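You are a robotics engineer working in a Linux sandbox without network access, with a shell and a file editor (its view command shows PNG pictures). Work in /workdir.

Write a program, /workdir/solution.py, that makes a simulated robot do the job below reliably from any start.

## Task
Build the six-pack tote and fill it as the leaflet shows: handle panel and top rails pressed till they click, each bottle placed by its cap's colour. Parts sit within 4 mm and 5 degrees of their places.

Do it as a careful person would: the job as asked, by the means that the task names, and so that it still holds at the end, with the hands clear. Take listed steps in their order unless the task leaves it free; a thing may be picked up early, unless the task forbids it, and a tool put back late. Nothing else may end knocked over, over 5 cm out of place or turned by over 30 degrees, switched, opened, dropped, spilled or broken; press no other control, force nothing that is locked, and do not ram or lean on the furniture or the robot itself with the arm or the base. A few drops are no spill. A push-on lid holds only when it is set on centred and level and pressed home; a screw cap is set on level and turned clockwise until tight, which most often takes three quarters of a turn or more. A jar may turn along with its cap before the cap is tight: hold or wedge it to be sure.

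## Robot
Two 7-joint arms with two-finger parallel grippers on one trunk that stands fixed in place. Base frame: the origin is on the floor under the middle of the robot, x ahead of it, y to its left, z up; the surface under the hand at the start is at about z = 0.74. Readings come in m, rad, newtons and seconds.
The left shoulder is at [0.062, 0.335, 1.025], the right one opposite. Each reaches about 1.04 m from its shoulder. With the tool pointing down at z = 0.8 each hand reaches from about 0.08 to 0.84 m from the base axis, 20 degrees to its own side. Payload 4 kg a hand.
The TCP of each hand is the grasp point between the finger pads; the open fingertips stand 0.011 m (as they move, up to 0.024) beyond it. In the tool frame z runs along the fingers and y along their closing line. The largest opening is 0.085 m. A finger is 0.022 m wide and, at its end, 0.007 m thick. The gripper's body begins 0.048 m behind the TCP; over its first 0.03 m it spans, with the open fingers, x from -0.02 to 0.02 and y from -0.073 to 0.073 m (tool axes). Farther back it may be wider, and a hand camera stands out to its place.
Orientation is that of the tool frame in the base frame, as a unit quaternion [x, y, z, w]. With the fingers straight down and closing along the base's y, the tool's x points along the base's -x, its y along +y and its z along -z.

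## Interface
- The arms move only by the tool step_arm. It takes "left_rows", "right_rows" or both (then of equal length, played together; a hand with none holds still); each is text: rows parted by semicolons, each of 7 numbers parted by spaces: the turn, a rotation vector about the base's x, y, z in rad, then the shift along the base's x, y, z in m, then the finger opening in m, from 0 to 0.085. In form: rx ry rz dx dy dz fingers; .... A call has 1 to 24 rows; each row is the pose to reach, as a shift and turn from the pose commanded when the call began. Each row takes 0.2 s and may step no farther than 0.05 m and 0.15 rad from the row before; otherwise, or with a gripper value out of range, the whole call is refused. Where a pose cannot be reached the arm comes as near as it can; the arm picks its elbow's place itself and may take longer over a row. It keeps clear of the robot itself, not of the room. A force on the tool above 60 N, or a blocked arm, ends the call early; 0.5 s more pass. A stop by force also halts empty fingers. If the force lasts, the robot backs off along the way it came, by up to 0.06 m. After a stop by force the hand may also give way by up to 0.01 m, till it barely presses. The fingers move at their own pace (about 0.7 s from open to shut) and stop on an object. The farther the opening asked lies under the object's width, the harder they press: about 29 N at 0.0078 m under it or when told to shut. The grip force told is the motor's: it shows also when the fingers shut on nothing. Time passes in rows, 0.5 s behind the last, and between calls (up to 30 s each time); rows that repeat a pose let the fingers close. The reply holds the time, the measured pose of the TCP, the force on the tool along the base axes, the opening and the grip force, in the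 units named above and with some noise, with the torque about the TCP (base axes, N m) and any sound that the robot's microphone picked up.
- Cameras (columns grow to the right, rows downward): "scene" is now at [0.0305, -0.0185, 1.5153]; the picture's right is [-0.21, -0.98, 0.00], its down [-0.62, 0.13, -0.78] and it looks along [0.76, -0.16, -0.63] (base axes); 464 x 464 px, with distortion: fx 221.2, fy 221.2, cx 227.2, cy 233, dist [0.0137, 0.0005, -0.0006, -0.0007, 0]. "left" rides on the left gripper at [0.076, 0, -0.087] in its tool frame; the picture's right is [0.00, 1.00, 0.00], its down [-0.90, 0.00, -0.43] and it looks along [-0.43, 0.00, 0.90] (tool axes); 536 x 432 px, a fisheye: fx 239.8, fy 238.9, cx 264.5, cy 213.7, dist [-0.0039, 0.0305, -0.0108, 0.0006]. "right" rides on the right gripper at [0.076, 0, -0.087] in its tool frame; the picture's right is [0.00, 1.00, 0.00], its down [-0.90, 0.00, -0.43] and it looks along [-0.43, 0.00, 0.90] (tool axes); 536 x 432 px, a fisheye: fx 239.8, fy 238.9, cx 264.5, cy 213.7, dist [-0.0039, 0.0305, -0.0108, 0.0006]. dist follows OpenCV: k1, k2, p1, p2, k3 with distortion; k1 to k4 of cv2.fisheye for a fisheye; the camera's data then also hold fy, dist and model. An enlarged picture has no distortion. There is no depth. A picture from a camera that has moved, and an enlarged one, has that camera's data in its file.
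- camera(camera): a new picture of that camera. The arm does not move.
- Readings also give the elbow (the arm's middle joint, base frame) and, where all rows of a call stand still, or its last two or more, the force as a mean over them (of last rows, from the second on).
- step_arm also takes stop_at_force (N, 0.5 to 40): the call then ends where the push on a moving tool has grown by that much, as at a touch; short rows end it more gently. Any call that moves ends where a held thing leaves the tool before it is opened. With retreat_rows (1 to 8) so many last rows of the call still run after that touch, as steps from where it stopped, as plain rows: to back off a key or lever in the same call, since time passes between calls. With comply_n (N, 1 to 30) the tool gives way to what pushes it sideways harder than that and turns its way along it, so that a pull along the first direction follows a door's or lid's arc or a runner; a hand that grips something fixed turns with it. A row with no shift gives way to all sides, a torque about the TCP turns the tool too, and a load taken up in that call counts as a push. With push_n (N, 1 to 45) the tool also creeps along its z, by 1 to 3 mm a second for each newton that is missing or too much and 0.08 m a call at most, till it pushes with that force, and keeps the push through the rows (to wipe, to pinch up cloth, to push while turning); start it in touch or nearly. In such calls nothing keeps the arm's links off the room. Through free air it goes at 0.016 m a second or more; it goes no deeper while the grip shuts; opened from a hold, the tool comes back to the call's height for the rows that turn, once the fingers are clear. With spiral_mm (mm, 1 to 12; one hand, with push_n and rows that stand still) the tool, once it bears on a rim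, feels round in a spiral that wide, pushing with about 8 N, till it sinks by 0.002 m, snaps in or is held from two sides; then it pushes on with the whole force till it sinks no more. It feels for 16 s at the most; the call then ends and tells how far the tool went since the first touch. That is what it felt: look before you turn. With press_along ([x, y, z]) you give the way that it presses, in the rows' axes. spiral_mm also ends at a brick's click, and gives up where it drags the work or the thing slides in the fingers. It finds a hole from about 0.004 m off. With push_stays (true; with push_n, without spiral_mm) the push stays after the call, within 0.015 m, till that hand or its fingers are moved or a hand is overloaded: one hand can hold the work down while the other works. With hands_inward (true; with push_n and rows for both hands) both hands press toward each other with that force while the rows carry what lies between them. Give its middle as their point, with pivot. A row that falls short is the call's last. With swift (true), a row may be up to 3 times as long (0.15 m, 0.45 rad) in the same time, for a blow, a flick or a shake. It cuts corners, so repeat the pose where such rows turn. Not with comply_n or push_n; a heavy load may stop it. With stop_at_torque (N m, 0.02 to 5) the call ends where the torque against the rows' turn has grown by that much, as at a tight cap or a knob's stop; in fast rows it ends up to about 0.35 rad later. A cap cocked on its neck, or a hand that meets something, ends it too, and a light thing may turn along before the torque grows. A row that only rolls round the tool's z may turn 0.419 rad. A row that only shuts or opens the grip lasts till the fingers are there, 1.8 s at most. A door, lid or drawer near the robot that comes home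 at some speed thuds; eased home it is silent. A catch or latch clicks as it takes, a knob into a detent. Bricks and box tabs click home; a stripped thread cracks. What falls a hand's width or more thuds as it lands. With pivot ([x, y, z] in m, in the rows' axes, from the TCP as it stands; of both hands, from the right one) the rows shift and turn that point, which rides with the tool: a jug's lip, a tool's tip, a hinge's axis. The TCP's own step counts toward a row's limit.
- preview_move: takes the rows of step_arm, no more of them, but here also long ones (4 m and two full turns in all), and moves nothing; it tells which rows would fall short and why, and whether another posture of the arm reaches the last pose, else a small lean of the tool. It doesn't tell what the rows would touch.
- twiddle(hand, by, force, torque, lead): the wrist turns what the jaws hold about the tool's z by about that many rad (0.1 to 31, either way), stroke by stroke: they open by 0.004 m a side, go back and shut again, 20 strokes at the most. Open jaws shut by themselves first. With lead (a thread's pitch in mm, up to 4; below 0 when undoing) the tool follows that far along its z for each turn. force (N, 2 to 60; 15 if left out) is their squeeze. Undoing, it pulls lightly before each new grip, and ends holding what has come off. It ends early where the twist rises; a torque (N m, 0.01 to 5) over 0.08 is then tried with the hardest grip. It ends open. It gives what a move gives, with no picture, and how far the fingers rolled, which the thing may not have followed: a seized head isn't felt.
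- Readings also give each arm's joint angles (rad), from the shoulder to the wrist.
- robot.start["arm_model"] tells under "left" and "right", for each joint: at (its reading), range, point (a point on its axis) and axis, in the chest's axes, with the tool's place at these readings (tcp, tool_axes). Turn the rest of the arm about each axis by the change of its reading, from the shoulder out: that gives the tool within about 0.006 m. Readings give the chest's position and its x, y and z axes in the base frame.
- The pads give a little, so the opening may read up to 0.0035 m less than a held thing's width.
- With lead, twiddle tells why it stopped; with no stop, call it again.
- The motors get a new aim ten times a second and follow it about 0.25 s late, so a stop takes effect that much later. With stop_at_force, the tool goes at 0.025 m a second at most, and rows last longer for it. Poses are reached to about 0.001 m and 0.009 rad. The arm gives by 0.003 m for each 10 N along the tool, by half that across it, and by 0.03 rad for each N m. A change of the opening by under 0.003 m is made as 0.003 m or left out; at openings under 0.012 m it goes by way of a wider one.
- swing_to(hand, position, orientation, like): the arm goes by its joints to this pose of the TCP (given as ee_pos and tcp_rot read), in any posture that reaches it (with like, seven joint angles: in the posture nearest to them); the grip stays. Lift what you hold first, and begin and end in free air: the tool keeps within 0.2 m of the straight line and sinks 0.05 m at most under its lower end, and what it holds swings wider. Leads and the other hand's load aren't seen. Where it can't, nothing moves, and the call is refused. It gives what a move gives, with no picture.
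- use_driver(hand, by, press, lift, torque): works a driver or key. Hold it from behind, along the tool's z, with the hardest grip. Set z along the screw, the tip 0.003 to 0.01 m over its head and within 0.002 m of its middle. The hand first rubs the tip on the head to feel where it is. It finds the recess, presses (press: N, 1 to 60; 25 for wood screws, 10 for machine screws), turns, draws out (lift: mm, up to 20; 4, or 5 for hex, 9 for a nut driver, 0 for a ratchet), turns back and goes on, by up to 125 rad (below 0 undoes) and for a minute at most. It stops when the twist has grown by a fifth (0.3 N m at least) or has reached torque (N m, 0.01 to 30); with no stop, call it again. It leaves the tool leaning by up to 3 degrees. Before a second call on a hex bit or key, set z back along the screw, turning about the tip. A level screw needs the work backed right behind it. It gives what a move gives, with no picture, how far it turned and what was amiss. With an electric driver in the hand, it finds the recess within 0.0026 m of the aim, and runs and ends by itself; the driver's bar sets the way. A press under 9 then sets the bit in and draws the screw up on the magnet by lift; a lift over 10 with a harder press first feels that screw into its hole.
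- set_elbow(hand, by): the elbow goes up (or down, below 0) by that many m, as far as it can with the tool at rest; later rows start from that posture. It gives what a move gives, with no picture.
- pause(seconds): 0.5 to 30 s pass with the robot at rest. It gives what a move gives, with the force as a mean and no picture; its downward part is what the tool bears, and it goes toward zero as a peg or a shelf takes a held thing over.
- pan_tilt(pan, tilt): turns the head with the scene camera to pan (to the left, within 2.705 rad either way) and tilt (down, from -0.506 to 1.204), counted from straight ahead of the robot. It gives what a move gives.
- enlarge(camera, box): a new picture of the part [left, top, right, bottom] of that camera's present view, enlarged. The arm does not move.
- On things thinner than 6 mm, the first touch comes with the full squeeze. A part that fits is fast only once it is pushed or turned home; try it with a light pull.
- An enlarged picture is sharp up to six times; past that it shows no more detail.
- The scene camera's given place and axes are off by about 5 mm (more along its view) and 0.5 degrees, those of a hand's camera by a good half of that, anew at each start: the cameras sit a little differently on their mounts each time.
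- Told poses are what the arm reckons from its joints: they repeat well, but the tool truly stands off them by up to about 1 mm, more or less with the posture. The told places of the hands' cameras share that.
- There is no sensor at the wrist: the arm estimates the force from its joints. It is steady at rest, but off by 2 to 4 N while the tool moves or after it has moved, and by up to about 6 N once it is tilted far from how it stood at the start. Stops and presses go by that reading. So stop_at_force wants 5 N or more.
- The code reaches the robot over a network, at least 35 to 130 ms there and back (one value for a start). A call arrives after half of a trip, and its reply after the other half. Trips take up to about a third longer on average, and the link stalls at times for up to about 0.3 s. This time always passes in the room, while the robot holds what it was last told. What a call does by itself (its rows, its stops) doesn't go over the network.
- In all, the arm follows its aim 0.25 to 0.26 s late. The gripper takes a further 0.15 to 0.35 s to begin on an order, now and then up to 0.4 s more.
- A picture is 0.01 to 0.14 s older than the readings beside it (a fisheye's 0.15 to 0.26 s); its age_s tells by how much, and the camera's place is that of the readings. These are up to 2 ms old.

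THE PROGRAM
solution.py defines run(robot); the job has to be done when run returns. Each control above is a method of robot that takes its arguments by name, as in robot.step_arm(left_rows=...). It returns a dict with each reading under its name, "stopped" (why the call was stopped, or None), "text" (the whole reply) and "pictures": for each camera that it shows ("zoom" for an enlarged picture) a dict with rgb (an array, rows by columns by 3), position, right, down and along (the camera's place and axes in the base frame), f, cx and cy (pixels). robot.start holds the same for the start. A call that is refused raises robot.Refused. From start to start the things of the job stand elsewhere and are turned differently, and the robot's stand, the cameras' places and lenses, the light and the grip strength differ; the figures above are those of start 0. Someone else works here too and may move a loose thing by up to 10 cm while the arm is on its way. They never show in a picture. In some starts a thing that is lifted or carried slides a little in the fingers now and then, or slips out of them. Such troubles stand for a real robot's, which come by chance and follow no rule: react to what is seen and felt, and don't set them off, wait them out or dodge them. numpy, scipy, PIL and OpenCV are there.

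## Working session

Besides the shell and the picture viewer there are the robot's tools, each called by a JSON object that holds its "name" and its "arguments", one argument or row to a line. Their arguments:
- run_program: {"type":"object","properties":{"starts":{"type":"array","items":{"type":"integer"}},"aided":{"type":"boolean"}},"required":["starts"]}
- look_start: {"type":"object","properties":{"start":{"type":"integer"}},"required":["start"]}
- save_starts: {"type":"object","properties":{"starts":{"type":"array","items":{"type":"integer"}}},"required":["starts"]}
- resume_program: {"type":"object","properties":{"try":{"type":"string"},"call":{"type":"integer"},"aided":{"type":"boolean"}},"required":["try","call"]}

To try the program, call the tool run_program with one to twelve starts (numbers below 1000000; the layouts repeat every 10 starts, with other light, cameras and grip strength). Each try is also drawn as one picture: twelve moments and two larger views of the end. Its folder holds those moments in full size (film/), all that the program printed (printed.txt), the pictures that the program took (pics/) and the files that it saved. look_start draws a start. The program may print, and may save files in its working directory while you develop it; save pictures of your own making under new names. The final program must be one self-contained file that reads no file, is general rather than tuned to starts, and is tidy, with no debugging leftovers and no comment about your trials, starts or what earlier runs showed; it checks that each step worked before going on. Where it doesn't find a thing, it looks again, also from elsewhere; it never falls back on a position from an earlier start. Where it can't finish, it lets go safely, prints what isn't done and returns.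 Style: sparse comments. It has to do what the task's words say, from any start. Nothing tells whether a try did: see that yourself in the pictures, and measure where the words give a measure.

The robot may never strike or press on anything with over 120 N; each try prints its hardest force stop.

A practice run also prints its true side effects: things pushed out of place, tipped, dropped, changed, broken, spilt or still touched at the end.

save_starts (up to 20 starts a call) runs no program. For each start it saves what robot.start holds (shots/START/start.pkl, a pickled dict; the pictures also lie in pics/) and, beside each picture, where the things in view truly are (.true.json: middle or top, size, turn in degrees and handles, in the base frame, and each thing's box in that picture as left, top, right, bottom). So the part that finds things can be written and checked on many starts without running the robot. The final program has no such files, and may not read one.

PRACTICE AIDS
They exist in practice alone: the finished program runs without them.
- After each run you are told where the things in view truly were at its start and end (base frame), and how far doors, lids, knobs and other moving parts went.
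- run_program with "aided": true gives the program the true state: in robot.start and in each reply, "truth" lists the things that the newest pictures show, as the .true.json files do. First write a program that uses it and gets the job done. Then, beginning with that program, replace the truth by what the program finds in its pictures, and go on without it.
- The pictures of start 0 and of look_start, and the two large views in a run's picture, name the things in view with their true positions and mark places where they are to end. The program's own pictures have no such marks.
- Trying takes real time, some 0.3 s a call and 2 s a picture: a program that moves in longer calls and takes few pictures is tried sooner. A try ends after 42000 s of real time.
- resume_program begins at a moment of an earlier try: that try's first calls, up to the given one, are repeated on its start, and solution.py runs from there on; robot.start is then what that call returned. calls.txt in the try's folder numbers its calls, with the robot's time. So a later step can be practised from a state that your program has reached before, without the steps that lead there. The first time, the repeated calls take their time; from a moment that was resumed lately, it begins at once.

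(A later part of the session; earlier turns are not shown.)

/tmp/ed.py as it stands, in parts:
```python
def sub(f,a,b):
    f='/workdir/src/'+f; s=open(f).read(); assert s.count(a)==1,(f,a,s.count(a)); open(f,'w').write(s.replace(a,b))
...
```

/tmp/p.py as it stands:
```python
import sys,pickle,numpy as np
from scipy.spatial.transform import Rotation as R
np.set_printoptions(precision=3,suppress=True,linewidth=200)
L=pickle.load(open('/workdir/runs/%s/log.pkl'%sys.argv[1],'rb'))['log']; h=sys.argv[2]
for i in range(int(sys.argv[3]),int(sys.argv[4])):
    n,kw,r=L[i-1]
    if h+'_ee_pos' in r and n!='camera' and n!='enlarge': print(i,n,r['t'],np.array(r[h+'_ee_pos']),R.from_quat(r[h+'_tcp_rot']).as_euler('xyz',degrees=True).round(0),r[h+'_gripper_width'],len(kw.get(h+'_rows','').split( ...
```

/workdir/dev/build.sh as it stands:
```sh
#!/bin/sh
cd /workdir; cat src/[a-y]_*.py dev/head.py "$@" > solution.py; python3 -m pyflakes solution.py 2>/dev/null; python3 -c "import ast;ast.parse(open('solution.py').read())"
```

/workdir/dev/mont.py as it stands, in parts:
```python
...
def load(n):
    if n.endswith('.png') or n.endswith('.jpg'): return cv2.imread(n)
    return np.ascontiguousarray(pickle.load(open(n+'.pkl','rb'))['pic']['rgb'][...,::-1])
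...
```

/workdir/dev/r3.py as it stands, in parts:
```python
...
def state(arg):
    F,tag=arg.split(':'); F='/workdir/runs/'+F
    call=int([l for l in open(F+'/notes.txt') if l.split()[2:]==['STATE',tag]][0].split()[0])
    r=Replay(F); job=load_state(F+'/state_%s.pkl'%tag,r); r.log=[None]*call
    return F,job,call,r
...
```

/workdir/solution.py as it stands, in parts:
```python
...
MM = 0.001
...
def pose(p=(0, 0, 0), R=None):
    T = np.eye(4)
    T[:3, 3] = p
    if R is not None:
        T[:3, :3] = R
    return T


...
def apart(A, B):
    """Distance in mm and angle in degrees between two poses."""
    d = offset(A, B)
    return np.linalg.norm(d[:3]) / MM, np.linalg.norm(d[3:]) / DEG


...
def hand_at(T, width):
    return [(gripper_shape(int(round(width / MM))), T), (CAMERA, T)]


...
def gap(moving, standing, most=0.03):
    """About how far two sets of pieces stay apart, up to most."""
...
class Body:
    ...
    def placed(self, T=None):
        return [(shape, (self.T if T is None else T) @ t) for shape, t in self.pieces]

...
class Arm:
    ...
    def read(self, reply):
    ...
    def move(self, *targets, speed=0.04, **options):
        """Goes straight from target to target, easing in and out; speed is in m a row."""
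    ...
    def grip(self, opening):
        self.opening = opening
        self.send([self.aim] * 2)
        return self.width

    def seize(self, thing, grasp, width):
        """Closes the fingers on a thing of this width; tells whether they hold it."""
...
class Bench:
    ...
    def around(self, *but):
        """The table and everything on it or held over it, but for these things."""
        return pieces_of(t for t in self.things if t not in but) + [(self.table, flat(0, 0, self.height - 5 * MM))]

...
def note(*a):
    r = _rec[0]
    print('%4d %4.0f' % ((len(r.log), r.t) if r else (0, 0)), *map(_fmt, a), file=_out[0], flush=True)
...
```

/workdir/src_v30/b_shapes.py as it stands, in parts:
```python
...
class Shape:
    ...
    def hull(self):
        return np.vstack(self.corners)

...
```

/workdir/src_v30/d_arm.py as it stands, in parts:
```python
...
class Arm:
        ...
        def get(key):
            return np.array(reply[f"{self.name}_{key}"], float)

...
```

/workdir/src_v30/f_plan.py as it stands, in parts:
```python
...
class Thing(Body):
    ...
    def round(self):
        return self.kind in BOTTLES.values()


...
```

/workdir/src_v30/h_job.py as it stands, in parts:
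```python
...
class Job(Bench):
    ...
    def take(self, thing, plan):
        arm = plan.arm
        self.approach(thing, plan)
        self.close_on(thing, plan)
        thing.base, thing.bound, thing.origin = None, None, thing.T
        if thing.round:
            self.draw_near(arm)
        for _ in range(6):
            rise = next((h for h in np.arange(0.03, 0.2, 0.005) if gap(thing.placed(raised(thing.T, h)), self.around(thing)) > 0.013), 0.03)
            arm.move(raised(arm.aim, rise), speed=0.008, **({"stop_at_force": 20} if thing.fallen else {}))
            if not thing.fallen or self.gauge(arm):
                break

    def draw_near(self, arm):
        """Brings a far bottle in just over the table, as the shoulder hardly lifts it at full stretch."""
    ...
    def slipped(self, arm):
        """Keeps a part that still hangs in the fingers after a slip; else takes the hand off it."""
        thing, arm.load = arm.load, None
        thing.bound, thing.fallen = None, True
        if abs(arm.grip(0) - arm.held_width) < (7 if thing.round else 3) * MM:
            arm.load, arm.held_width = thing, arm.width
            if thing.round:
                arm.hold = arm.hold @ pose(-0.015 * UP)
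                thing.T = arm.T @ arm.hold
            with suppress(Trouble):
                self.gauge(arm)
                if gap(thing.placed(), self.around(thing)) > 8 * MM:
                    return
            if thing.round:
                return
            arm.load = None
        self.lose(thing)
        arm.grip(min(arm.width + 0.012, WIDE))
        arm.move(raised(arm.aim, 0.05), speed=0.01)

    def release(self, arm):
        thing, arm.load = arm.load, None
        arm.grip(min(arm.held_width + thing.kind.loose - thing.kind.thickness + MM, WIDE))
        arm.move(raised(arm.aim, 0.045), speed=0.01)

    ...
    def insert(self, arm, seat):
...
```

```bash
cd /workdir; grep -n "def hand_at" -B22 -A16 src/*.py | cut -d- -f3- | cut -c1-170; grep -n "class Slipped" -B4 -A6 src/*.py | cut -c1-170; cat /tmp/ed.py; cat dev/b.sh
```

```text
    s = Shape()
    for side in (-1, 1):
        def piece(x, outline):
            s.solid([(sx * x, side * y, z) for y, z in outline for sx in (-1, 1)])

        piece(11, rectangle(3.5, 19, half + 3.5, tip - 19))
        piece(8, rectangle(6.3, 17, half + 6.3, tip - 23))
        piece(14, [(half + 2, tip - 38), (half + 13, tip - 38), (half + 31, tip - 44), (half + 34, tip - 50),
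                   (half + 2, tip - 53)])
        piece(19, [(half + 2, tip - 41), (half + 14, tip - 41), (20, -80), (7, -80)])
        piece(16, [(half + 22, tip - 50), (half + 34, tip - 46), (elbow, elbow_z + 5), (elbow, elbow_z - 4),
                   (elbow - 10, elbow_z - 6)])
        piece(12, [(elbow - 20, elbow_z + 12), (elbow - 8, elbow_z - 6), (35, -90), (25, -75)])
    s.solid([(x, side * y, z) for x in (-20, 20) for side in (-1, 1) for y, z in ((20, -48), (42, -78), (38, -100))])
    ring = np.arange(10) * np.pi / 5
    s.solid([(r * np.cos(a), r * np.sin(a), z) for r, z in ((39, -98), (42, -200), (48, -310)) for a in ring])
    return s.block((-56, -30), (-17, 17), (-122, -82)).block((36, 87), (-46, 46), (-177, -130))


CAMERA = Shape().slab([(66, -94), (90, -82), (103, -105), (78, -118), (38, -128)], 17)


src/b_shapes.py:242:def hand_at(T, width):
    return [(gripper_shape(int(round(width / MM))), T), (CAMERA, T)]


def cast(eye, points, pieces, grow=0.0):
    """For rays from the eye through the points: at what share of the way each first meets a piece, and which."""
    first, which = np.full(len(points), np.inf), np.full(len(points), -1)
    for i, (shape, T) in enumerate(pieces):
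        back = inv(T)
        start = apply(back, eye)
        rays = apply(back, points) - start
        middle, radius = shape.ball
        near = np.flatnonzero(np.linalg.norm(np.cross(unit(rays), middle - start), axis=1) < radius + grow)
        for planes in shape.solids if len(near) else ():
            rate = rays[near] @ planes[:, :3].T
            rate[np.abs(rate) < 1e-12] = 1e-12
            reach = (grow - planes[:, :3] @ start - planes[:, 3]) / rate
src/a_geom.py-22-class Trouble(Exception):
src/a_geom.py-23-    """A step did not work out."""
src/a_geom.py-24-
src/a_geom.py-25-
src/a_geom.py:26:class Slipped(Trouble):
src/a_geom.py-27-    def __init__(self, arm):
src/a_geom.py-28-        super().__init__(f"the {arm.load.name} has slipped in the fingers")
src/a_geom.py-29-        self.arm = arm
src/a_geom.py-30-
src/a_geom.py-31-
src/a_geom.py-32-# ---------------------------------------------------------------- poses
def sub(f,a,b):
    f='/workdir/src/'+f; s=open(f).read(); assert s.count(a)==1,(f,a,s.count(a)); open(f,'w').write(s.replace(a,b))
def cut(f,a,z,b):
    f='/workdir/src/'+f; s=open(f).read(); assert s.count(a)==1,(f,a,s.count(a)); i=s.index(a); j=s.index(z,i+1) if z else len(s); open(f,'w').write(s[:i]+b+s[j:])
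#!/bin/sh
# b.sh RESUME LAST [extra files]
cd /workdir; R="$1"; L="$2"; shift; shift
sed "1s|.*|RESUME, LAST = $R, $L|" dev/m1.py > /tmp/m1x.py; dev/build.sh /tmp/m1x.py "$@"
```

```bash
cd /workdir; python3 - <<'E'
exec(open('/tmp/ed.py').read())
sub('h_job.py','''        if thing.round:
            self.draw_near(arm)
        for _ in range(6):
''','''        if thing.round:
            self.draw_near(arm)
        self.lift(arm)

    def lift(self, arm):
        thing = arm.load
        for _ in range(6):
''')
sub('h_job.py','''        thing, arm.load = arm.load, None
        thing.bound, thing.fallen = None, True
''','''        thing, grasp, arm.load = arm.load, inv(arm.hold), None
        thing.bound, thing.fallen = None, True
''')
sub('h_job.py','''                if gap(thing.placed(), self.around(thing)) > 8 * MM:
                    return
''','''                if gap(thing.placed(), self.around(thing)) > 8 * MM or not thing.round and self.regrip(arm, grasp):
                    return
''')
sub('h_job.py','''    def release(self, arm):
''','''    def regrip(self, arm, grasp):
        """Slides the fingers back to their place on a part that has landed between them, and lifts it; tells whether they did."""
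        thing, width = arm.load, arm.held_width
        T = arm.aim @ pose((inv(arm.T) @ thing.T @ grasp)[:3, 3] * (1, 0, 1))
        if apart(T, arm.aim)[0] > 45 or gap(hand_at(T, width + 6 * MM), self.around(thing)) < 2 * MM:
            return False
        arm.load = None
        arm.grip(width + 6 * MM)
        arm.move(T, speed=0.004, stop_at_force=6)
        if arm.seize(thing, grasp, width):
            note("REGRIP")
            self.lift(arm)
        return bool(arm.load)

    def release(self, arm):
''')
E
dev/b.sh None 99 dev/inj.py; python3 -c "import ast;ast.parse(open('/workdir/solution.py').read())"
```

```text
(no output)
```

{"name": "run_program", "arguments": {
  "starts": [124]
}}

```text
start 124: the program ran to its end; ended at 1204 s after 693 calls; force stops 0; side effects: none; picture: runs/042_start124/film.png
truly, at the start (base frame, m): tote floor middle [0.74, -0.194, 0.748], turned -94.0 degrees; end panel middle [0.619, 0.063, 0.806], turned -92.0 degrees; cross divider middle [0.617, -0.013, 0.787], turned -2.0 degrees; end panel middle [0.62, 0.101, 0.806], turned -92.0 degrees; cross divider middle [0.618, 0.025, 0.787], turned -2.0 degrees; plain slat middle [0.692, -0.356, 0.762], turned 2.0 degrees; plain slat middle [0.693, -0.39, 0.762], turned 2.0 degrees; name slat middle [0.694, -0.424, 0.762], turned 2.0 degrees; name slat middle [0.695, -0.458, 0.762], turned 2.0 degrees; plain slat middle [0.696, -0.492, 0.762], turned 2.0 degrees; plain slat middle [0.697, -0.526, 0.762], turned 2.0 degrees; yellow-capped bottle middle [0.595, 0.276, 0.853], turned -117.0 degrees; red-capped bottle middle [0.689, 0.307, 0.853], turned -100.0 degrees; blue-capped bottle middle [0.804, 0.237, 0.853], turned 63.0 degrees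; yellow-capped bottle middle [0.621, -0.591, 0.853], turned -89.0 degrees; red-capped bottle middle [0.904, -0.666, 0.853], turned 40.0 degrees
truly, at the end (base frame, m): tote floor middle [0.605, -0.181, 0.748], turned -94.0 degrees; end panel middle [0.612, -0.073, 0.804], turned 86.0 degrees; cross divider middle [0.607, -0.145, 0.785], turned -4.0 degrees; end panel middle [0.596, -0.289, 0.804], turned -94.0 degrees; cross divider middle [0.602, -0.215, 0.785], turned -4.0 degrees; plain slat middle [0.692, -0.356, 0.762], turned 2.0 degrees; plain slat middle [0.675, -0.185, 0.772], turned 86.0 degrees; name slat middle [0.694, -0.424, 0.762], turned 2.0 degrees; name slat middle [0.695, -0.458, 0.762], turned 2.0 degrees; plain slat middle [0.533, -0.175, 0.772], turned -94.0 degrees; plain slat middle [0.696, -0.526, 0.762], turned 2.0 degrees; yellow-capped bottle middle [0.595, 0.276, 0.853], turned -117.0 degrees; red-capped bottle middle [0.689, 0.307, 0.853], turned -100.0 degrees; blue-capped bottle middle [0.804, 0.237, 0.853], turned 63.0 degrees; yellow-capped bottle middle [0.621, -0.591, 0.853], turned -89.0 degrees; red-capped bottle middle [0.904, -0.666, 0.853], turned 40.0 degrees
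```

```bash
cd /workdir; grep -nE "LET|AGAIN|gauge|REGRIP|MEET|TEXT|DROP|TRACKED|DIRECT|PICK|CHECK|pressed" runs/042_start124/notes.txt | cut -c1-200
```

```text
29: 182  322 CHECK end panel [-0.28 -0.29 -0.24 -0.11 -0.08 -0.14]
42: 231  408 CHECK end panel [-0.94  0.3   0.12  0.53  0.3   0.02]
55: 277  476 CHECK divider [ 0.45 -0.22  0.14  0.02 -0.03  0.14]
68: 323  542 CHECK divider [ 0.08 -0.11  0.02 -0.02 -0.05 -0.02]
73: 340  578 LET handle panel [618.1 64.7 788.4|0.24 0.14 -45.62]
74: 340  578 AGAIN the handle panel has slipped in the fingers
78: 343  579 gauge [-10.23   4.69 -18.29   1.45   0.32   0.23]
79: 346  585 REGRIP
82: 349  587 gauge [-1.15 -4.   -0.19 -1.   -0.46 -0.44]
83: 349  587 MEET left 2.80 [690.7 107.2 807.9|10.70 -10.89 -84.48] [652.1 137.0 996.6|-159.99 -59.54 -99.88] [667.9 63.0 961.7|152.73 -66.56 122.87] False
86: 354  600 gauge [ 0.61  0.03  0.07 -0.16 -0.08 -0.04]
89: 360  608 gauge [-0.15 -0.09 -0.33 -0.14 -0.   -0.03]
93: 368  624 gauge [ 0.03  1.7  -1.21  0.26 -0.14  0.05]
94: 368  624 MEET right 0.03 [691.7 106.0 808.4|10.70 -10.89 -84.48] [667.8 61.4 961.9|152.67 -66.86 123.05] [652.2 138.6 996.4|-159.03 -59.39 -100.69] True
97: 372  627 gauge [-0.01  0.11  0.34  0.02  0.14 -0.15]
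100: 377  633 gauge [ 0.14 -0.07  0.89  0.08  0.01  0.2 ]
104: 387  651 gauge [ 0.26 -0.48  0.05  0.08 -0.01  0.23]
127: 426  717 CHECK handle panel [-0.36  0.6   0.96  0.24  0.25  0.03]
129: 440  740 CHECK handle panel [-0.19  0.22  1.7   0.15  0.03 -0.03]
131: 445  748 TEXT heard: snap
132: 445  748 pressed [ 1.02 -0.68  0.58] [-2.2 -2.  15.3] 1
134: 448  750 CHECK handle panel [0.2  0.04 0.55 0.21 0.02 0.01]
149: 491  816 CHECK plain slat [-1.26 -0.07 -1.61  0.48  0.2   0.02]
154: 510  852 LET plain slat [604.5 -492.2 798.6|0.48 0.02 -131.73]
155: 510  852 AGAIN the plain slat has slipped in the fingers
161: 533  894 TRACKED plain slat [632.1 -508.2 780.3|-88.57 0.08 30.19] [114.93]
164: 534  894 PICK right 0.55 6.00 [529.9 -547.7 780.8|-90.32 1.39 -69.82]
172: 543  926 AGAIN the fingers did not close on the plain slat
174: 546  930 PICK right 0.27 6.00 [529.3 -547.4 781.1|-90.59 1.43 -70.09]
182: 555  950 AGAIN the fingers did not close on the plain slat
184: 558  954 PICK right 0.47 6.00 [529.5 -547.5 780.9|90.81 -1.38 109.71]
186: 559  962 AGAIN the right arm has no free way
188: 561  962 PICK right 0.14 6.00 [524.8 -539.8 781.2|-90.81 1.38 -70.29]
196: 569  991 AGAIN the fingers did not close on the plain slat
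198: 572  995 PICK right 0.59 32.00 [671.4 -468.3 803.0|-178.51 10.50 29.97]
206: 584 1016 gauge [-0.57 -1.31  0.24  0.06  0.42 -0.06]
207: 584 1016 MEET right 1.09 [640.5 -16.2 887.8|-54.32 -15.71 0.10] [685.8 -15.6 928.5|-145.38 -7.63 6.28] [634.2 15.6 909.8|123.85 -19.70 6.14] True
210: 594 1035 gauge [-0.26 -0.73  0.41  3.6   0.44  0.79]
213: 599 1041 gauge [ 0.35  0.92 -0.63 -0.12 -0.04 -0.69]
217: 607 1056 gauge [0.8  0.99 0.69 3.83 0.05 0.43]
222: 616 1072 AGAIN the plain slat needs another grip
223: 616 1072 MEET left 3.11 [663.0 94.8 1008.1|11.84 -68.03 -90.36] [656.2 129.7 1021.6|-167.24 -74.17 -94.68] [663.8 70.3 1056.6|166.33 -71.05 113.60] False
227: 624 1090 gauge [ 1.   -0.33  0.19 -1.77 -0.06 -0.67]
231: 629 1097 gauge [-0.88 -0.3   0.49  0.55  0.28  0.86]
235: 638 1113 gauge [ 0.31  1.59 -0.85  0.87 -0.38 -0.19]
236: 638 1113 MEET right 1.55 [589.1 -0.9 1009.3|-37.27 -53.49 -61.49] [601.8 -33.1 1050.1|-111.95 -66.04 19.95] [598.2 33.1 1028.2|126.33 -63.43 -42.37] True
239: 643 1119 gauge [-0.22 -0.09  0.35 -1.58  0.03 -0.19]
242: 648 1126 gauge [ 0.34 -0.56 -0.04  1.7   0.04  0.53]
246: 656 1141 gauge [-0.05 -0.5  -0.03 -2.18 -0.02 -0.52]
260: 686 1187 CHECK plain slat [ 0.82 -0.4  -0.83  0.49  0.02  0.03]
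```

```bash
cd /workdir; sed -n 156,206p runs/042_start124/notes.txt | grep -v marks | cut -c1-200; python3 /tmp/p.py 042_start124 right 534 546
```

```text
 517  864 STATE l3
 533  894 match plain slat 0.88 256 [624.1 -494.4 780.7|-88.91 0.08 30.18]
 533  894 match plain slat 0.88 256 [624.1 -494.3 780.7|-88.57 0.08 30.19]
 533  894 TRACKED plain slat [632.1 -508.2 780.3|-88.57 0.08 30.19] [114.93]
 533  894 STATE t3
 534  894 options [3.11 1.72 1.9  3.34 1.91 2.41]
 534  894 PICK right 0.55 6.00 [529.9 -547.7 780.8|-90.32 1.39 -69.82]
 539  918 match plain slat 0.76 165 [623.6 -494.4 780.4|-88.49 0.33 29.93]
 539  918 approach plain slat 0.76 0.76 [-0.48  0.27  0.12  0.08  0.27  0.24]
 541  924 STOP in row 9 (right hand): the force on the tool changed by as much as 
 541  924 no grip True 17.50
 543  926 STATE e4
 543  926 AGAIN the fingers did not close on the plain slat
 546  930 options [1.46 1.54 1.87 3.59 3.58 2.75]
 546  930 PICK right 0.27 6.00 [529.3 -547.4 781.1|-90.59 1.43 -70.09]
 551  943 match plain slat 0.76 165 [624.1 -494.9 779.8|-88.50 0.56 29.73]
 551  943 approach plain slat 0.76 0.76 [ 0.1   0.57 -0.58 -0.01  0.21  0.23]
 553  948 STOP in row 9 (right hand): the force on the tool changed by as much as 
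 553  948 no grip True 17.90
 555  950 STATE e5
 555  950 AGAIN the fingers did not close on the plain slat
 558  954 options [1.74 2.02 1.92 3.3  2.44 1.76]
 558  954 PICK right 0.47 6.00 [529.5 -547.5 780.9|90.81 -1.38 109.71]
 559  962 STATE e6
 559  962 AGAIN the right arm has no free way
 561  962 options [1.37 4.26 3.79 1.71 2.51 2.84]
 561  962 PICK right 0.14 6.00 [524.8 -539.8 781.2|-90.81 1.38 -70.29]
 565  983 match plain slat 0.75 163 [624.0 -494.7 780.0|-88.53 0.50 29.71]
 565  983 approach plain slat 0.75 0.75 [-0.01 -0.14  0.15 -0.03  0.01 -0.06]
 567  988 STOP in row 9 (right hand): the force on the tool changed by as much as 
 567  988 no grip True 17.90
 569  991 STATE e7
 569  991 AGAIN the fingers did not close on the plain slat
 572  995 options [1.91 1.76 3.16 4.12 2.54 2.69]
 572  995 PICK right 0.59 32.00 [671.4 -468.3 803.0|-178.51 10.50 29.97]
 578 1009 match plain slat 0.87 205 [624.2 -495.5 779.3|-88.72 0.24 30.02]
 578 1009 approach plain slat 0.87 0.87 [-0.1   0.57 -0.74 -0.18 -0.32 -0.25]
 581 1015 took 31.60 40.00 [ 0.18  0.16  0.57  0.29 -0.03  0.08]
 584 1016 match plain slat 0.84 153 [624.1 -496.5 810.5|-88.66 0.19 29.60]
 584 1016 gauge [-0.57 -1.31  0.24  0.06  0.42 -0.06]
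535 step_arm 912.4 [ 0.47  -0.769  1.119] [-180.  -18.  -42.] 0.0179 2
536 step_arm 916.5 [ 0.489 -0.563  0.781] [-90.   1. -70.] 0.0179 17
537 set_elbow 918.3 [ 0.488 -0.563  0.781] [-90.   1. -70.] 0.0179 1
540 step_arm 921.0 [ 0.493 -0.561  0.781] [-90.   1. -70.] 0.0179 2
541 step_arm 923.5 [ 0.522 -0.55   0.782] [-91.   1. -70.] 0.0175 9
542 step_arm 924.5 [ 0.522 -0.55   0.782] [-90.   1. -70.] 0.0175 2
543 step_arm 926.1 [ 0.487 -0.562  0.78 ] [-90.   1. -70.] 0.0179 5
544 step_arm 929.9 [ 0.47  -0.77   1.119] [-179.  -18.  -42.] 0.0179 16
```

```bash
cd /workdir; sed -n 258,282p src/h_job.py; grep -n "self.table\|self.rim" src/*.py | cut -c1-170; python3 - <<'E'
import sys; sys.path.insert(0,'dev')
from r3 import *
for s in ('042_start124:3','041_start122:3','041_start128:3','041_start129:3','041_start130:3'):
    j=state(s); print(s, j.rim.round(3).tolist(), j.table.hull[::2,:2].round(3).tolist())
E
python3 - <<'E'
import json,glob
f=sorted(glob.glob('/workdir/shots/*/pics/000_scene.true.json')+glob.glob('/workdir/shots/*/*scene.true.json'))[:1]
print(f); print([ (t.get('name')) for t in (json.load(open(f[0])) if isinstance(json.load(open(f[0])),list) else json.load(open(f[0])).get('things',[]))])
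E
```

```text
    # ------------------------------------------------------------ taking and putting

    def approach(self, thing, plan):
        """Brings the hand up to a thing and measures it from there."""
        arm, before = plan.arm, thing.T
        self.park(self.other(arm))
        arm.grip(plan.widths[0])
        try:
            self.travel(arm, thing.away(thing.T @ plan.grasp, 0.045))
            if arm.flipped:
                self.park(arm)
                raise Trouble(f"the {arm.name} arm has flipped over")
        except Trouble:
            if thing.fallen:
                self.barred.append((arm, thing.T @ plan.grasp))
            raise
        family = self.family(thing)
        views = [self.eyes.look(arm.name), self.eyes.look("scene", together(family).corners(), 0.02)]
        if thing.fallen:
            found = alone = self.match(thing, views, [thing.T @ flip for flip in thing.shape.unlike])
            self.settle(thing, views)
        else:
            found = self.measure(family, views)
            alone = self.measure([thing], views, IN_RACK, (3, 1.2)) if thing.base else found
src/g_bench.py:33:        return pieces_of(t for t in self.things if t not in but) + [(self.table, flat(0, 0, self.height - 5 * MM))]
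src/g_bench.py:39:        return np.array([cv2.pointPolygonTest(self.rim, (float(p[0]), float(p[1])), True) > margin for p in points])
src/g_bench.py:107:        self.rim = cv2.boxPoints(cv2.minAreaRect(top[:, :2].astype(np.float32)))
src/g_bench.py:108:        self.table = Shape("table").solid([(*corner / MM, z) for corner in self.rim for z in (-40, 0)])
src/g_bench.py:112:        corners = apply(flat(0, 0, self.height), self.table.hull)
src/g_bench.py:378:        self.rim = apply(change, np.c_[self.rim, np.full(4, self.height)])[:, :2].astype(np.float32)
src/h_job.py:90:        cv2.fillConvexPoly(free, cells(self.rim), 1)
['/workdir/shots/0/pics/000_scene.true.json']
['tote floor', 'end panel', 'cross divider', 'end panel', 'cross divider', 'plain slat', 'plain slat', 'name slat', 'name slat', 'plain slat', 'plain slat', 'yellow-capped bottle', 'red-capped bottle', 'blue-capped bottle', 'yellow-capped bottle', 'red-capped bottle']Traceback (most recent call last):
  File "<stdin>", line 4, in <module>
AttributeError: 'tuple' object has no attribute 'rim'
```

```bash
cd /workdir; cat dev/r3.py | head -30; python3 - <<'E'
import sys; sys.path.insert(0,'dev')
from r3 import *
for s in ('042_start124:3','041_start122:3','041_start128:3','041_start129:3','041_start130:3'):
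    j=state(s)[0]; print(s, j.rim.round(3).tolist(), j.table.hull[::2,:2].round(3).tolist())
E
```

```text
# r3.py RUN_startS:lK ... : replays the first look after a loss, shows clues
exec(open('/workdir/dev/top.py').read())
import sys,re
def state(arg):
    F,tag=arg.split(':'); F='/workdir/runs/'+F
    call=int([l for l in open(F+'/notes.txt') if l.split()[2:]==['STATE',tag]][0].split()[0])
    r=Replay(F); job=load_state(F+'/state_%s.pkl'%tag,r); r.log=[None]*call
    return F,job,call,r
if __name__=='__main__' and len(sys.argv)>1 and sys.argv[0].endswith('r3.py'):
    ims=[]
    for arg in sys.argv[1:]:
        F,job,call,r=state(arg); thing=job.lost[-1]
        pics=[i+1 for i in range(call,call+14) if r.all[i][2]['pictures']]
        vs=views_at(F,job,pics); print([(c,v.camera) for c,v in zip(pics,vs)])
        ov=[v for v in vs if v.camera=='scene'][2 if len(job.family(job.floor))>0 else 0]
        c=Clues(ov,thing.shape.colour,job.around(),*thing.trace)
        box=apply(thing.T,thing.shape.hull)
        ims+=[crop(thing.trace[0],box,40,400),crop(ov,box,40,400)]
        ov.picture=dict(ov.picture,rgb=(np.clip(c.votes*127+128,0,255)/1.3*ov.white.mean()).astype(np.uint8)[...,None].repeat(3,2)); ims.append(crop(ov,box,40,400))
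    mont(ims,'/tmp/m.png',3,330)Traceback (most recent call last):
  File "<stdin>", line 4, in <module>
AttributeError: 'str' object has no attribute 'rim'
```

```bash
cd /workdir; python3 - <<'E'
import sys; sys.path.insert(0,'dev')
from r3 import *
for s in ('042_start124:3','041_start122:3','041_start128:3','041_start129:3','041_start130:3','041_start131:3'):
    j=state(s)[1]; print(s, j.rim.astype(float).round(3).tolist(), j.table.hull[::2,:2].round(3).tolist())
F,j,call,r=state('042_start124:e4')
t=[t for t in j.things if t.fallen][0]
T=pose((0.522,-0.55,0.782),Rotation.from_euler('xyz',[-91,1,-70],degrees=True).as_matrix())
for th in j.things:
    g=gap(hand_at(T,0.0175),th.placed())
    if g<0.02: print(th.name,g)
print('table',gap(hand_at(T,0.0175),j.around()[-1:]))
E
```

```text
042_start124:3 [[0.499, -0.772], [1.219, -0.777], [1.227, 0.471], [0.507, 0.476]] [[0.512, -0.768], [1.232, -0.768], [1.232, 0.48], [0.512, 0.48]]
041_start122:3 [[0.498, -0.752], [1.182, -0.749], [1.178, 0.463], [0.494, 0.46]] [[0.488, -0.756], [1.172, -0.756], [1.172, 0.456], [0.488, 0.456]]
041_start128:3 [[0.499, -0.762], [1.203, -0.763], [1.205, 0.474], [0.5, 0.475]] [[0.479, -0.768], [1.184, -0.776], [1.197, 0.461], [0.493, 0.469]]
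041_start129:3 [[0.49, -0.763], [1.22, -0.771], [1.233, 0.472], [0.504, 0.48]] [[0.485, -0.759], [1.214, -0.77], [1.233, 0.473], [0.503, 0.484]]
041_start130:3 [[0.499, 0.417], [0.487, -0.807], [1.207, -0.814], [1.219, 0.41]] [[0.5, 0.42], [0.5, -0.804], [1.22, -0.804], [1.22, 0.42]]
041_start131:3 [[0.492, -0.755], [1.2, -0.756], [1.201, 0.468], [0.493, 0.469]] [[0.5, -0.756], [1.208, -0.756], [1.208, 0.468], [0.5, 0.468]]
plain slat 0.00511302317529035
table 0.005791690342858202
```

```bash
cd /workdir; cat src/c_x_fallen.py; cat src/f_plan.py | sed -n 1,140p
```

```text
# ---------------------------------------------------------------- finding a part that has fallen

def sample(image, pixels, outside):
    return cv2.remap(image, pixels.astype(np.float32), None, cv2.INTER_NEAREST, borderValue=outside)


class Relief:
    """A map of the height of whatever stands on the table."""
    CORNER, CELL, SIZE = np.array([0.3, -1.0]), 0.003, (340, 600)

    def __init__(self, pieces, level):
        cells = np.dstack(np.meshgrid(*map(np.arange, self.SIZE))).reshape(-1, 2)
        sky = np.array([0.7, 0, 1000])
        share = cast(sky, np.c_[self.CORNER + self.CELL * cells, np.full(len(cells), level)], pieces)[0]
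        self.level = level
        self.heights = (sky[2] + np.minimum(share, 1) * (level - sky[2])).reshape(self.SIZE[::-1]).astype(np.float32)

    def rise(self, points):
        """How far each set of points has to go up to rest on the relief."""
        return (sample(self.heights, (points[..., :2] - self.CORNER) / self.CELL, self.level) - points[..., 2]).max(1)


class Clues:
    """How much each pixel of an enlarged view speaks for or against a part of some colour."""

    def __init__(self, view, colour, known, earlier=None, vacated=()):
        self.view, self.eye = view, view.T[:3, 3]
        rays = view.rays(np.dstack(np.meshgrid(*map(np.arange, view.size)))[::2, ::2])
        pieces = known + view.blockers
        depth, which = (a.reshape(rays.shape[:2]) for a in cast(self.eye, self.eye + rays.reshape(-1, 3), pieces))
        same = np.array([shape.colour not in ("table", "green" if colour == "wood" else "wood") for shape, _ in pieces] + [True])

        def grown(mask, by):
            return cv2.resize(cv2.dilate(mask.astype(np.uint8), np.ones((by, by))), view.size.tolist()) > 0

        like = 2 * view.likeness(view.image, colour) - 1
        self.votes = np.where(grown(same[which], 3), np.minimum(like, 0), like)
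        if earlier:
            low, high = (shrink(earlier.image, np.ones((2, 2))) for shrink in (cv2.erode, cv2.dilate))
            change = np.maximum(low - view.image, view.image - high).max(2) / view.white.mean()
            self.votes = np.where(grown(view.cover(vacated), 11), self.votes, np.minimum(like, np.interp(change, (3, 12), (-0.4, 1))))
        self.votes[view.cover(view.blockers)] = 0
        self.depth = cv2.resize(np.minimum(depth, 9).astype(np.float32), view.size.tolist(), interpolation=cv2.INTER_NEAREST)
        self.range = np.median(depth[depth < 9]) if (depth < 9).any() else 1
        sure = cv2.GaussianBlur(self.votes, (0, 0), 1.5)[::2, ::2] > 0.3
        self.spots = self.eye + rays[sure] * np.minimum(depth, 1.2 * self.range)[sure, None]

    def rate(self, points, normals, blur):
        """The area of clues that each set of surface points covers."""
        votes = cv2.GaussianBlur(self.votes.astype(np.float32), (0, 0), blur * self.view.f[0] / self.range)
        out = points - self.eye.astype(np.float32)
        distance = np.linalg.norm(out, axis=2)
        pixels = self.view.pixels(out @ self.view.T[:3, :3].astype(np.float32))
        facing = np.maximum(-(normals * out).sum(2), 0) * (distance < sample(self.depth, pixels, 0) + 0.008)
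        return (sample(votes, pixels, 0) * facing / distance ** 3).sum(1) * self.range ** 2


def coverage(shape, clues, poses):
    poses = np.array(poses)
    points, normals = (v @ poses[:, :3, :3].transpose(0, 2, 1) for v in shape.skin)
    return sum(c.rate(points + poses[:, None, :3, 3], normals, 2 * MM) for c in clues)


def landings(shape, T, relief):
    """Poses of a part that has dropped straight down from T and leans more or less to one side."""
    poses = [tilted(T, (0, 0, shape.hull[:, 2].min()), lean, "x") for lean in (0, -10, 10, -22, 22, -35, 35)]
    return [shifted(T, relief.rise(apply(T, shape.skin[0] * (0.95, 0, 1))[None])[0] * UP) for T in poses]


def rummage(shape, clues, relief, rng, likely, count=6):
    """Some poses, the best first, in which a part rests on the relief and covers the clues."""
    spots, middle = np.vstack([c.spots for c in clues]), shape.ball[0]
    skin = [v.astype(np.float32) for v in (shape.skin[0] - middle, shape.skin[1])]
    if not len(spots):
        return []

    def rate(R, places, blur):
        points, normals = (v @ R.as_matrix().transpose(0, 2, 1).astype(np.float32) for v in skin)
        places = places * (1, 1, 0)
        places[:, 2] = relief.rise(points * (0.96, 0.96, 1) + places[:, None])
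        return sum(c.rate(points + places[:, None].astype(np.float32), normals, blur) for c in clues), places

    def jolt(n, yaw, tilt):
        tilts = rng.normal(size=(n, 3)) * (1, 1, 0) * tilt * (rng.random((n, 1)) < 0.5)
        return Rotation.from_rotvec(tilts * DEG) * Rotation.from_rotvec(rng.normal(size=(n, 1)) * yaw * DEG * UP)

    n = 6000
    sides = np.array([turn("x", 90), turn("x", -90)] * 4 + [turn(*way) for way in (("x", 0), ("x", 180), ("y", 90), ("y", -90))])
    seeds = np.array(likely)[rng.integers(len(likely), size=n // 2)]
    R = Rotation.concatenate([jolt(3 * n, 360, 25) * Rotation.from_matrix(sides[rng.integers(len(sides), size=3 * n)]),
                              jolt(len(seeds), 12, 8) * Rotation.from_matrix(seeds[:, :3, :3])])
    places = np.vstack([spots[rng.integers(len(spots), size=3 * n)], seeds[:, :3] @ np.r_[middle, 1]])
    places += 0.02 * rng.normal(size=places.shape)
    scores = rate(R, places, 0.01)[0]
    for keep, step in ((600, 14), (400, 10), (200, 8), (200, 6), (120, 4), (80, 3), (60, 2), (60, 1.5), (40, 1)):
        parents, children = np.repeat(np.argsort(-scores)[:keep], n // keep), n // keep
        moves = np.arange(len(parents))[:, None] % children > 0
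        R = jolt(len(parents), step * moves, step * moves) * R[parents]
        scores, places = rate(R, places[parents] + step * MM * moves * rng.normal(size=(len(parents), 3)), (1 + step / 2) * MM)
        best = scores.reshape(keep, -1).argmax(1) + np.arange(keep) * children
        R, places, scores = R[best], places[best], scores[best]
    found = []
    for i in np.argsort(-scores):
        T = pose(places[i], R[i].as_matrix()) @ pose(-middle)
        if all(np.linalg.norm(apply(T @ flip, shape.hull) - apply(other, shape.hull), axis=1).max() > 0.015
               for other in found for flip in sum(shape.flips, [])):
            found.append(T)
    return found[:count]


# ---------------------------------------------------------------- the things of the job, grasps and routes

class Kind:
    """A sort of part: its thickness, the top edge by which it is taken, and how far over the floor it first meets the tote.

    Spans are places (x, z, axis, width) where the fingers can also close across its edges.
    """

    def __init__(self, name, shape, thickness, top, half_edge, entry, spans=()):
        self.name, self.shape, self.spans = name, shape, spans
        self.thickness, self.top, self.half_edge, self.entry = (x * MM for x in (thickness, top, half_edge, entry))
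        self.wide, self.loose = self.thickness + np.array((12, 6) if half_edge else (24, 14)) * MM


def across(places, z, width):
    return [(x, z, 2, width) for x in sorted({*places, *(-x for x in places)})]


SLAT_SPANS = across((0, 25, 50, 75, 95), SLAT_HEIGHT / 2, SLAT_HEIGHT)
END_PANEL = Kind("end panel", END, 12, WALL, 84, TONGUE, [(x, WALL + z, 0, 20) for x in (-TENON_AT, TENON_AT) for z in (12, 14)])
CROSS_DIVIDER = Kind("divider", DIVIDER, 6, 70, 60, TONGUE, across((62.5, 66), 35, 70))
HANDLE_PANEL = Kind("handle panel", HANDLE, 8, 205, 48, WALL, across((0, 14, 26), 194.5, 21) + [(0, -12.5, 0, 44)])
PLAIN = Kind("plain slat", PLAIN_SLAT, 6, SLAT_HEIGHT, 48, WALL, SLAT_SPANS)
NAMED = Kind("name slat", NAME_SLAT, 6, SLAT_HEIGHT, 48, WALL, SLAT_SPANS)
TOP_RAIL = Kind("top rail", RAIL, 18, RAIL_HEIGHT, 48, WALL + 12, across((0, 15, 58, 70), RAIL_HEIGHT / 2, RAIL_HEIGHT))
BOTTLES = {c: Kind(c + "-capped bottle", bottle_shape(c), 29, BOTTLE_HEIGHT, 0, WALL + RAIL_HEIGHT) for c in CAPS}
ROOMY = 8 * MM
Plan = namedtuple("Plan", "cost arm grasp start goal widths")
PAD = np.array(list(product(np.linspace(-9, 9, 5), [0], np.linspace(-12, 22, 9)))) * MM


class Thing(Body):
    """Something on the table; base is the thing that it stands in, and seat its place in the tote.

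    A held part is bound for a seat once its grip suits that. Origin and trace are its last pose and picture at rest.
    """

    def __init__(self, name, pieces, T, kind=None, base=None):
        super().__init__(pieces, T)
        self.name, self.kind, self.base = name, kind, base
        self.seat, self.bound, self.origin = None, None, self.T
        self.fallen, self.fitted, self.trace = False, False, ()

    @property
    def shape(self):
        return self.kind.shape if self.kind else self.pieces[0][0]

    @property
    def away(self):
        """How a hand comes to this thing."""
        return backed if self.fallen else raised

    @property
    def round(self):
        return self.kind in BOTTLES.values()


def part(kind, T, base=None):
    return Thing(kind.name, bottle_pieces(kind.shape.colour) if kind in BOTTLES.values() else kind.shape, T, kind, base)


def together(things, doubt=None):
    """One body made of several, in the frame of the first."""
    back = inv(things[0].T)
    return Body([(shape, back @ T) for thing in things for shape, T in thing.placed()], things[0].T, doubt)


def put(things, T):
    """Moves things as one till the first is at T."""
    change = T @ inv(things[0].T)
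    for thing in things:
        thing.T = change @ thing.T


def pieces_of(things):
    return [piece for thing in things for piece in thing.placed()]


@cache
def grasps(kind):
    """Tool poses on a part, in its frame, each with a cost for how poorly it holds."""
    if kind in BOTTLES.values():
        on_neck = [(lean, z, abs(lean - 48) / 60) for lean, z in ((60, 196), (50, 195), (42, 196), (35, 197), (28, 196))]
        on_cap = [(lean, 214, 3) for lean in (10, 25, 40, 50)]
        return [(pose((0, 0, z * MM), pointing(heading, lean)), cost)
                for heading, (lean, z, cost) in product(range(0, 360, 15), on_neck + on_cap)]
    found = []
    for heading, lean, along, depth in product((0, 180), (0, 7, 14, 21, 30, 40, 50), np.linspace(-1, 1, 13) * kind.half_edge,
                                               np.array([10, 14, 18, 26, 34]) * MM):
        tips = (24 * np.cos(lean * DEG) + 11 * np.sin(lean * DEG)) * MM
        T = pose((along, 0, kind.top + tips - depth), pointing(heading, lean))
        hold = kind.shape.holds(apply(T, PAD)).mean()
        if hold > 0.1 and depth < 0.6 * kind.top + 3 * MM and gap(hand_at(T, kind.wide), [(kind.shape, np.eye(4))]) > 3 * MM:
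            found.append((T, 1.1 - 2 * min(hold, 0.55) + 6 * abs(along) + lean / 250))
    return found


def by_neck(grasp):
    """Whether a bottle that slides in this grasp is caught by its cap."""
    return grasp[2, 3] < 0.2


@cache
def pinches(kind):
    """Tool poses all round a flat part, for when it has fallen, by the width between the fingers."""
    shape, found = kind.shape, {kind.thickness: []}
    middle = shape.skin[0].mean(0)

    def add(width, T, cost, room):
        if gap(hand_at(T, width + 12 * MM), [(shape, np.eye(4))]) > room:
            found.setdefault(width, []).append((T, cost + 4 * np.linalg.norm(apply(T, (0, 0, 0.015)) - middle)))

    for angle, roll, share, depth in product(range(0, 360, 20), (0, 180), np.linspace(0, 1, 7), (8 * MM, 13 * MM, 24 * MM)):
        R = turn("y", angle) @ pointing(0, 0, roll)
        x, _, z = (shape.wires @ R).T
        aside = x.min() + 8 * MM + share * (np.ptp(x) - 16 * MM)
        T = pose(R @ (aside, 0, z[np.abs(x - aside) < 11 * MM].min(initial=1) + depth - 24 * MM), R)
        hold = shape.holds(apply(T, PAD)).mean()
        if hold > 0.15:
            add(kind.thickness, T, 1.1 - 2 * min(hold, 0.55), 3 * MM)
    for (x, z, axis, width), face, lean, roll in product(kind.spans, (-1, 1), (0, -10, 10, -22, 22, -35, 35), (0, 180)):
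        closing, inward = np.eye(3)[axis], face * np.eye(3)[1]
        R = np.array([np.cross(closing, inward), closing, inward]).T @ turn("y", lean) @ turn("z", roll)
        tip = np.array([x, 0, z]) * MM + inward * (kind.thickness / 2 - (1.4 + 11 * abs(np.sin(lean * DEG))) * MM)
        area = min(shape.holds(apply(pose(tip, R), np.array(list(product(range(-10, 11), [side * (width / 2 - 1.5)], np.arange(-12, 0) + 0.5))) * MM)).sum()
                   for side in (-1, 1))
        if area > 22:
            add(width * MM, backed(pose(tip, R), fingertip(width) * MM), 0.3 + 25 / area + abs(lean) / 100, 0.5 * MM)
    return found


def backed(T, distance):
    return shifted(T, -distance * T[:3, 2])


def raised(T, distance):
    return shifted(T, distance * UP)


class Stage:
```

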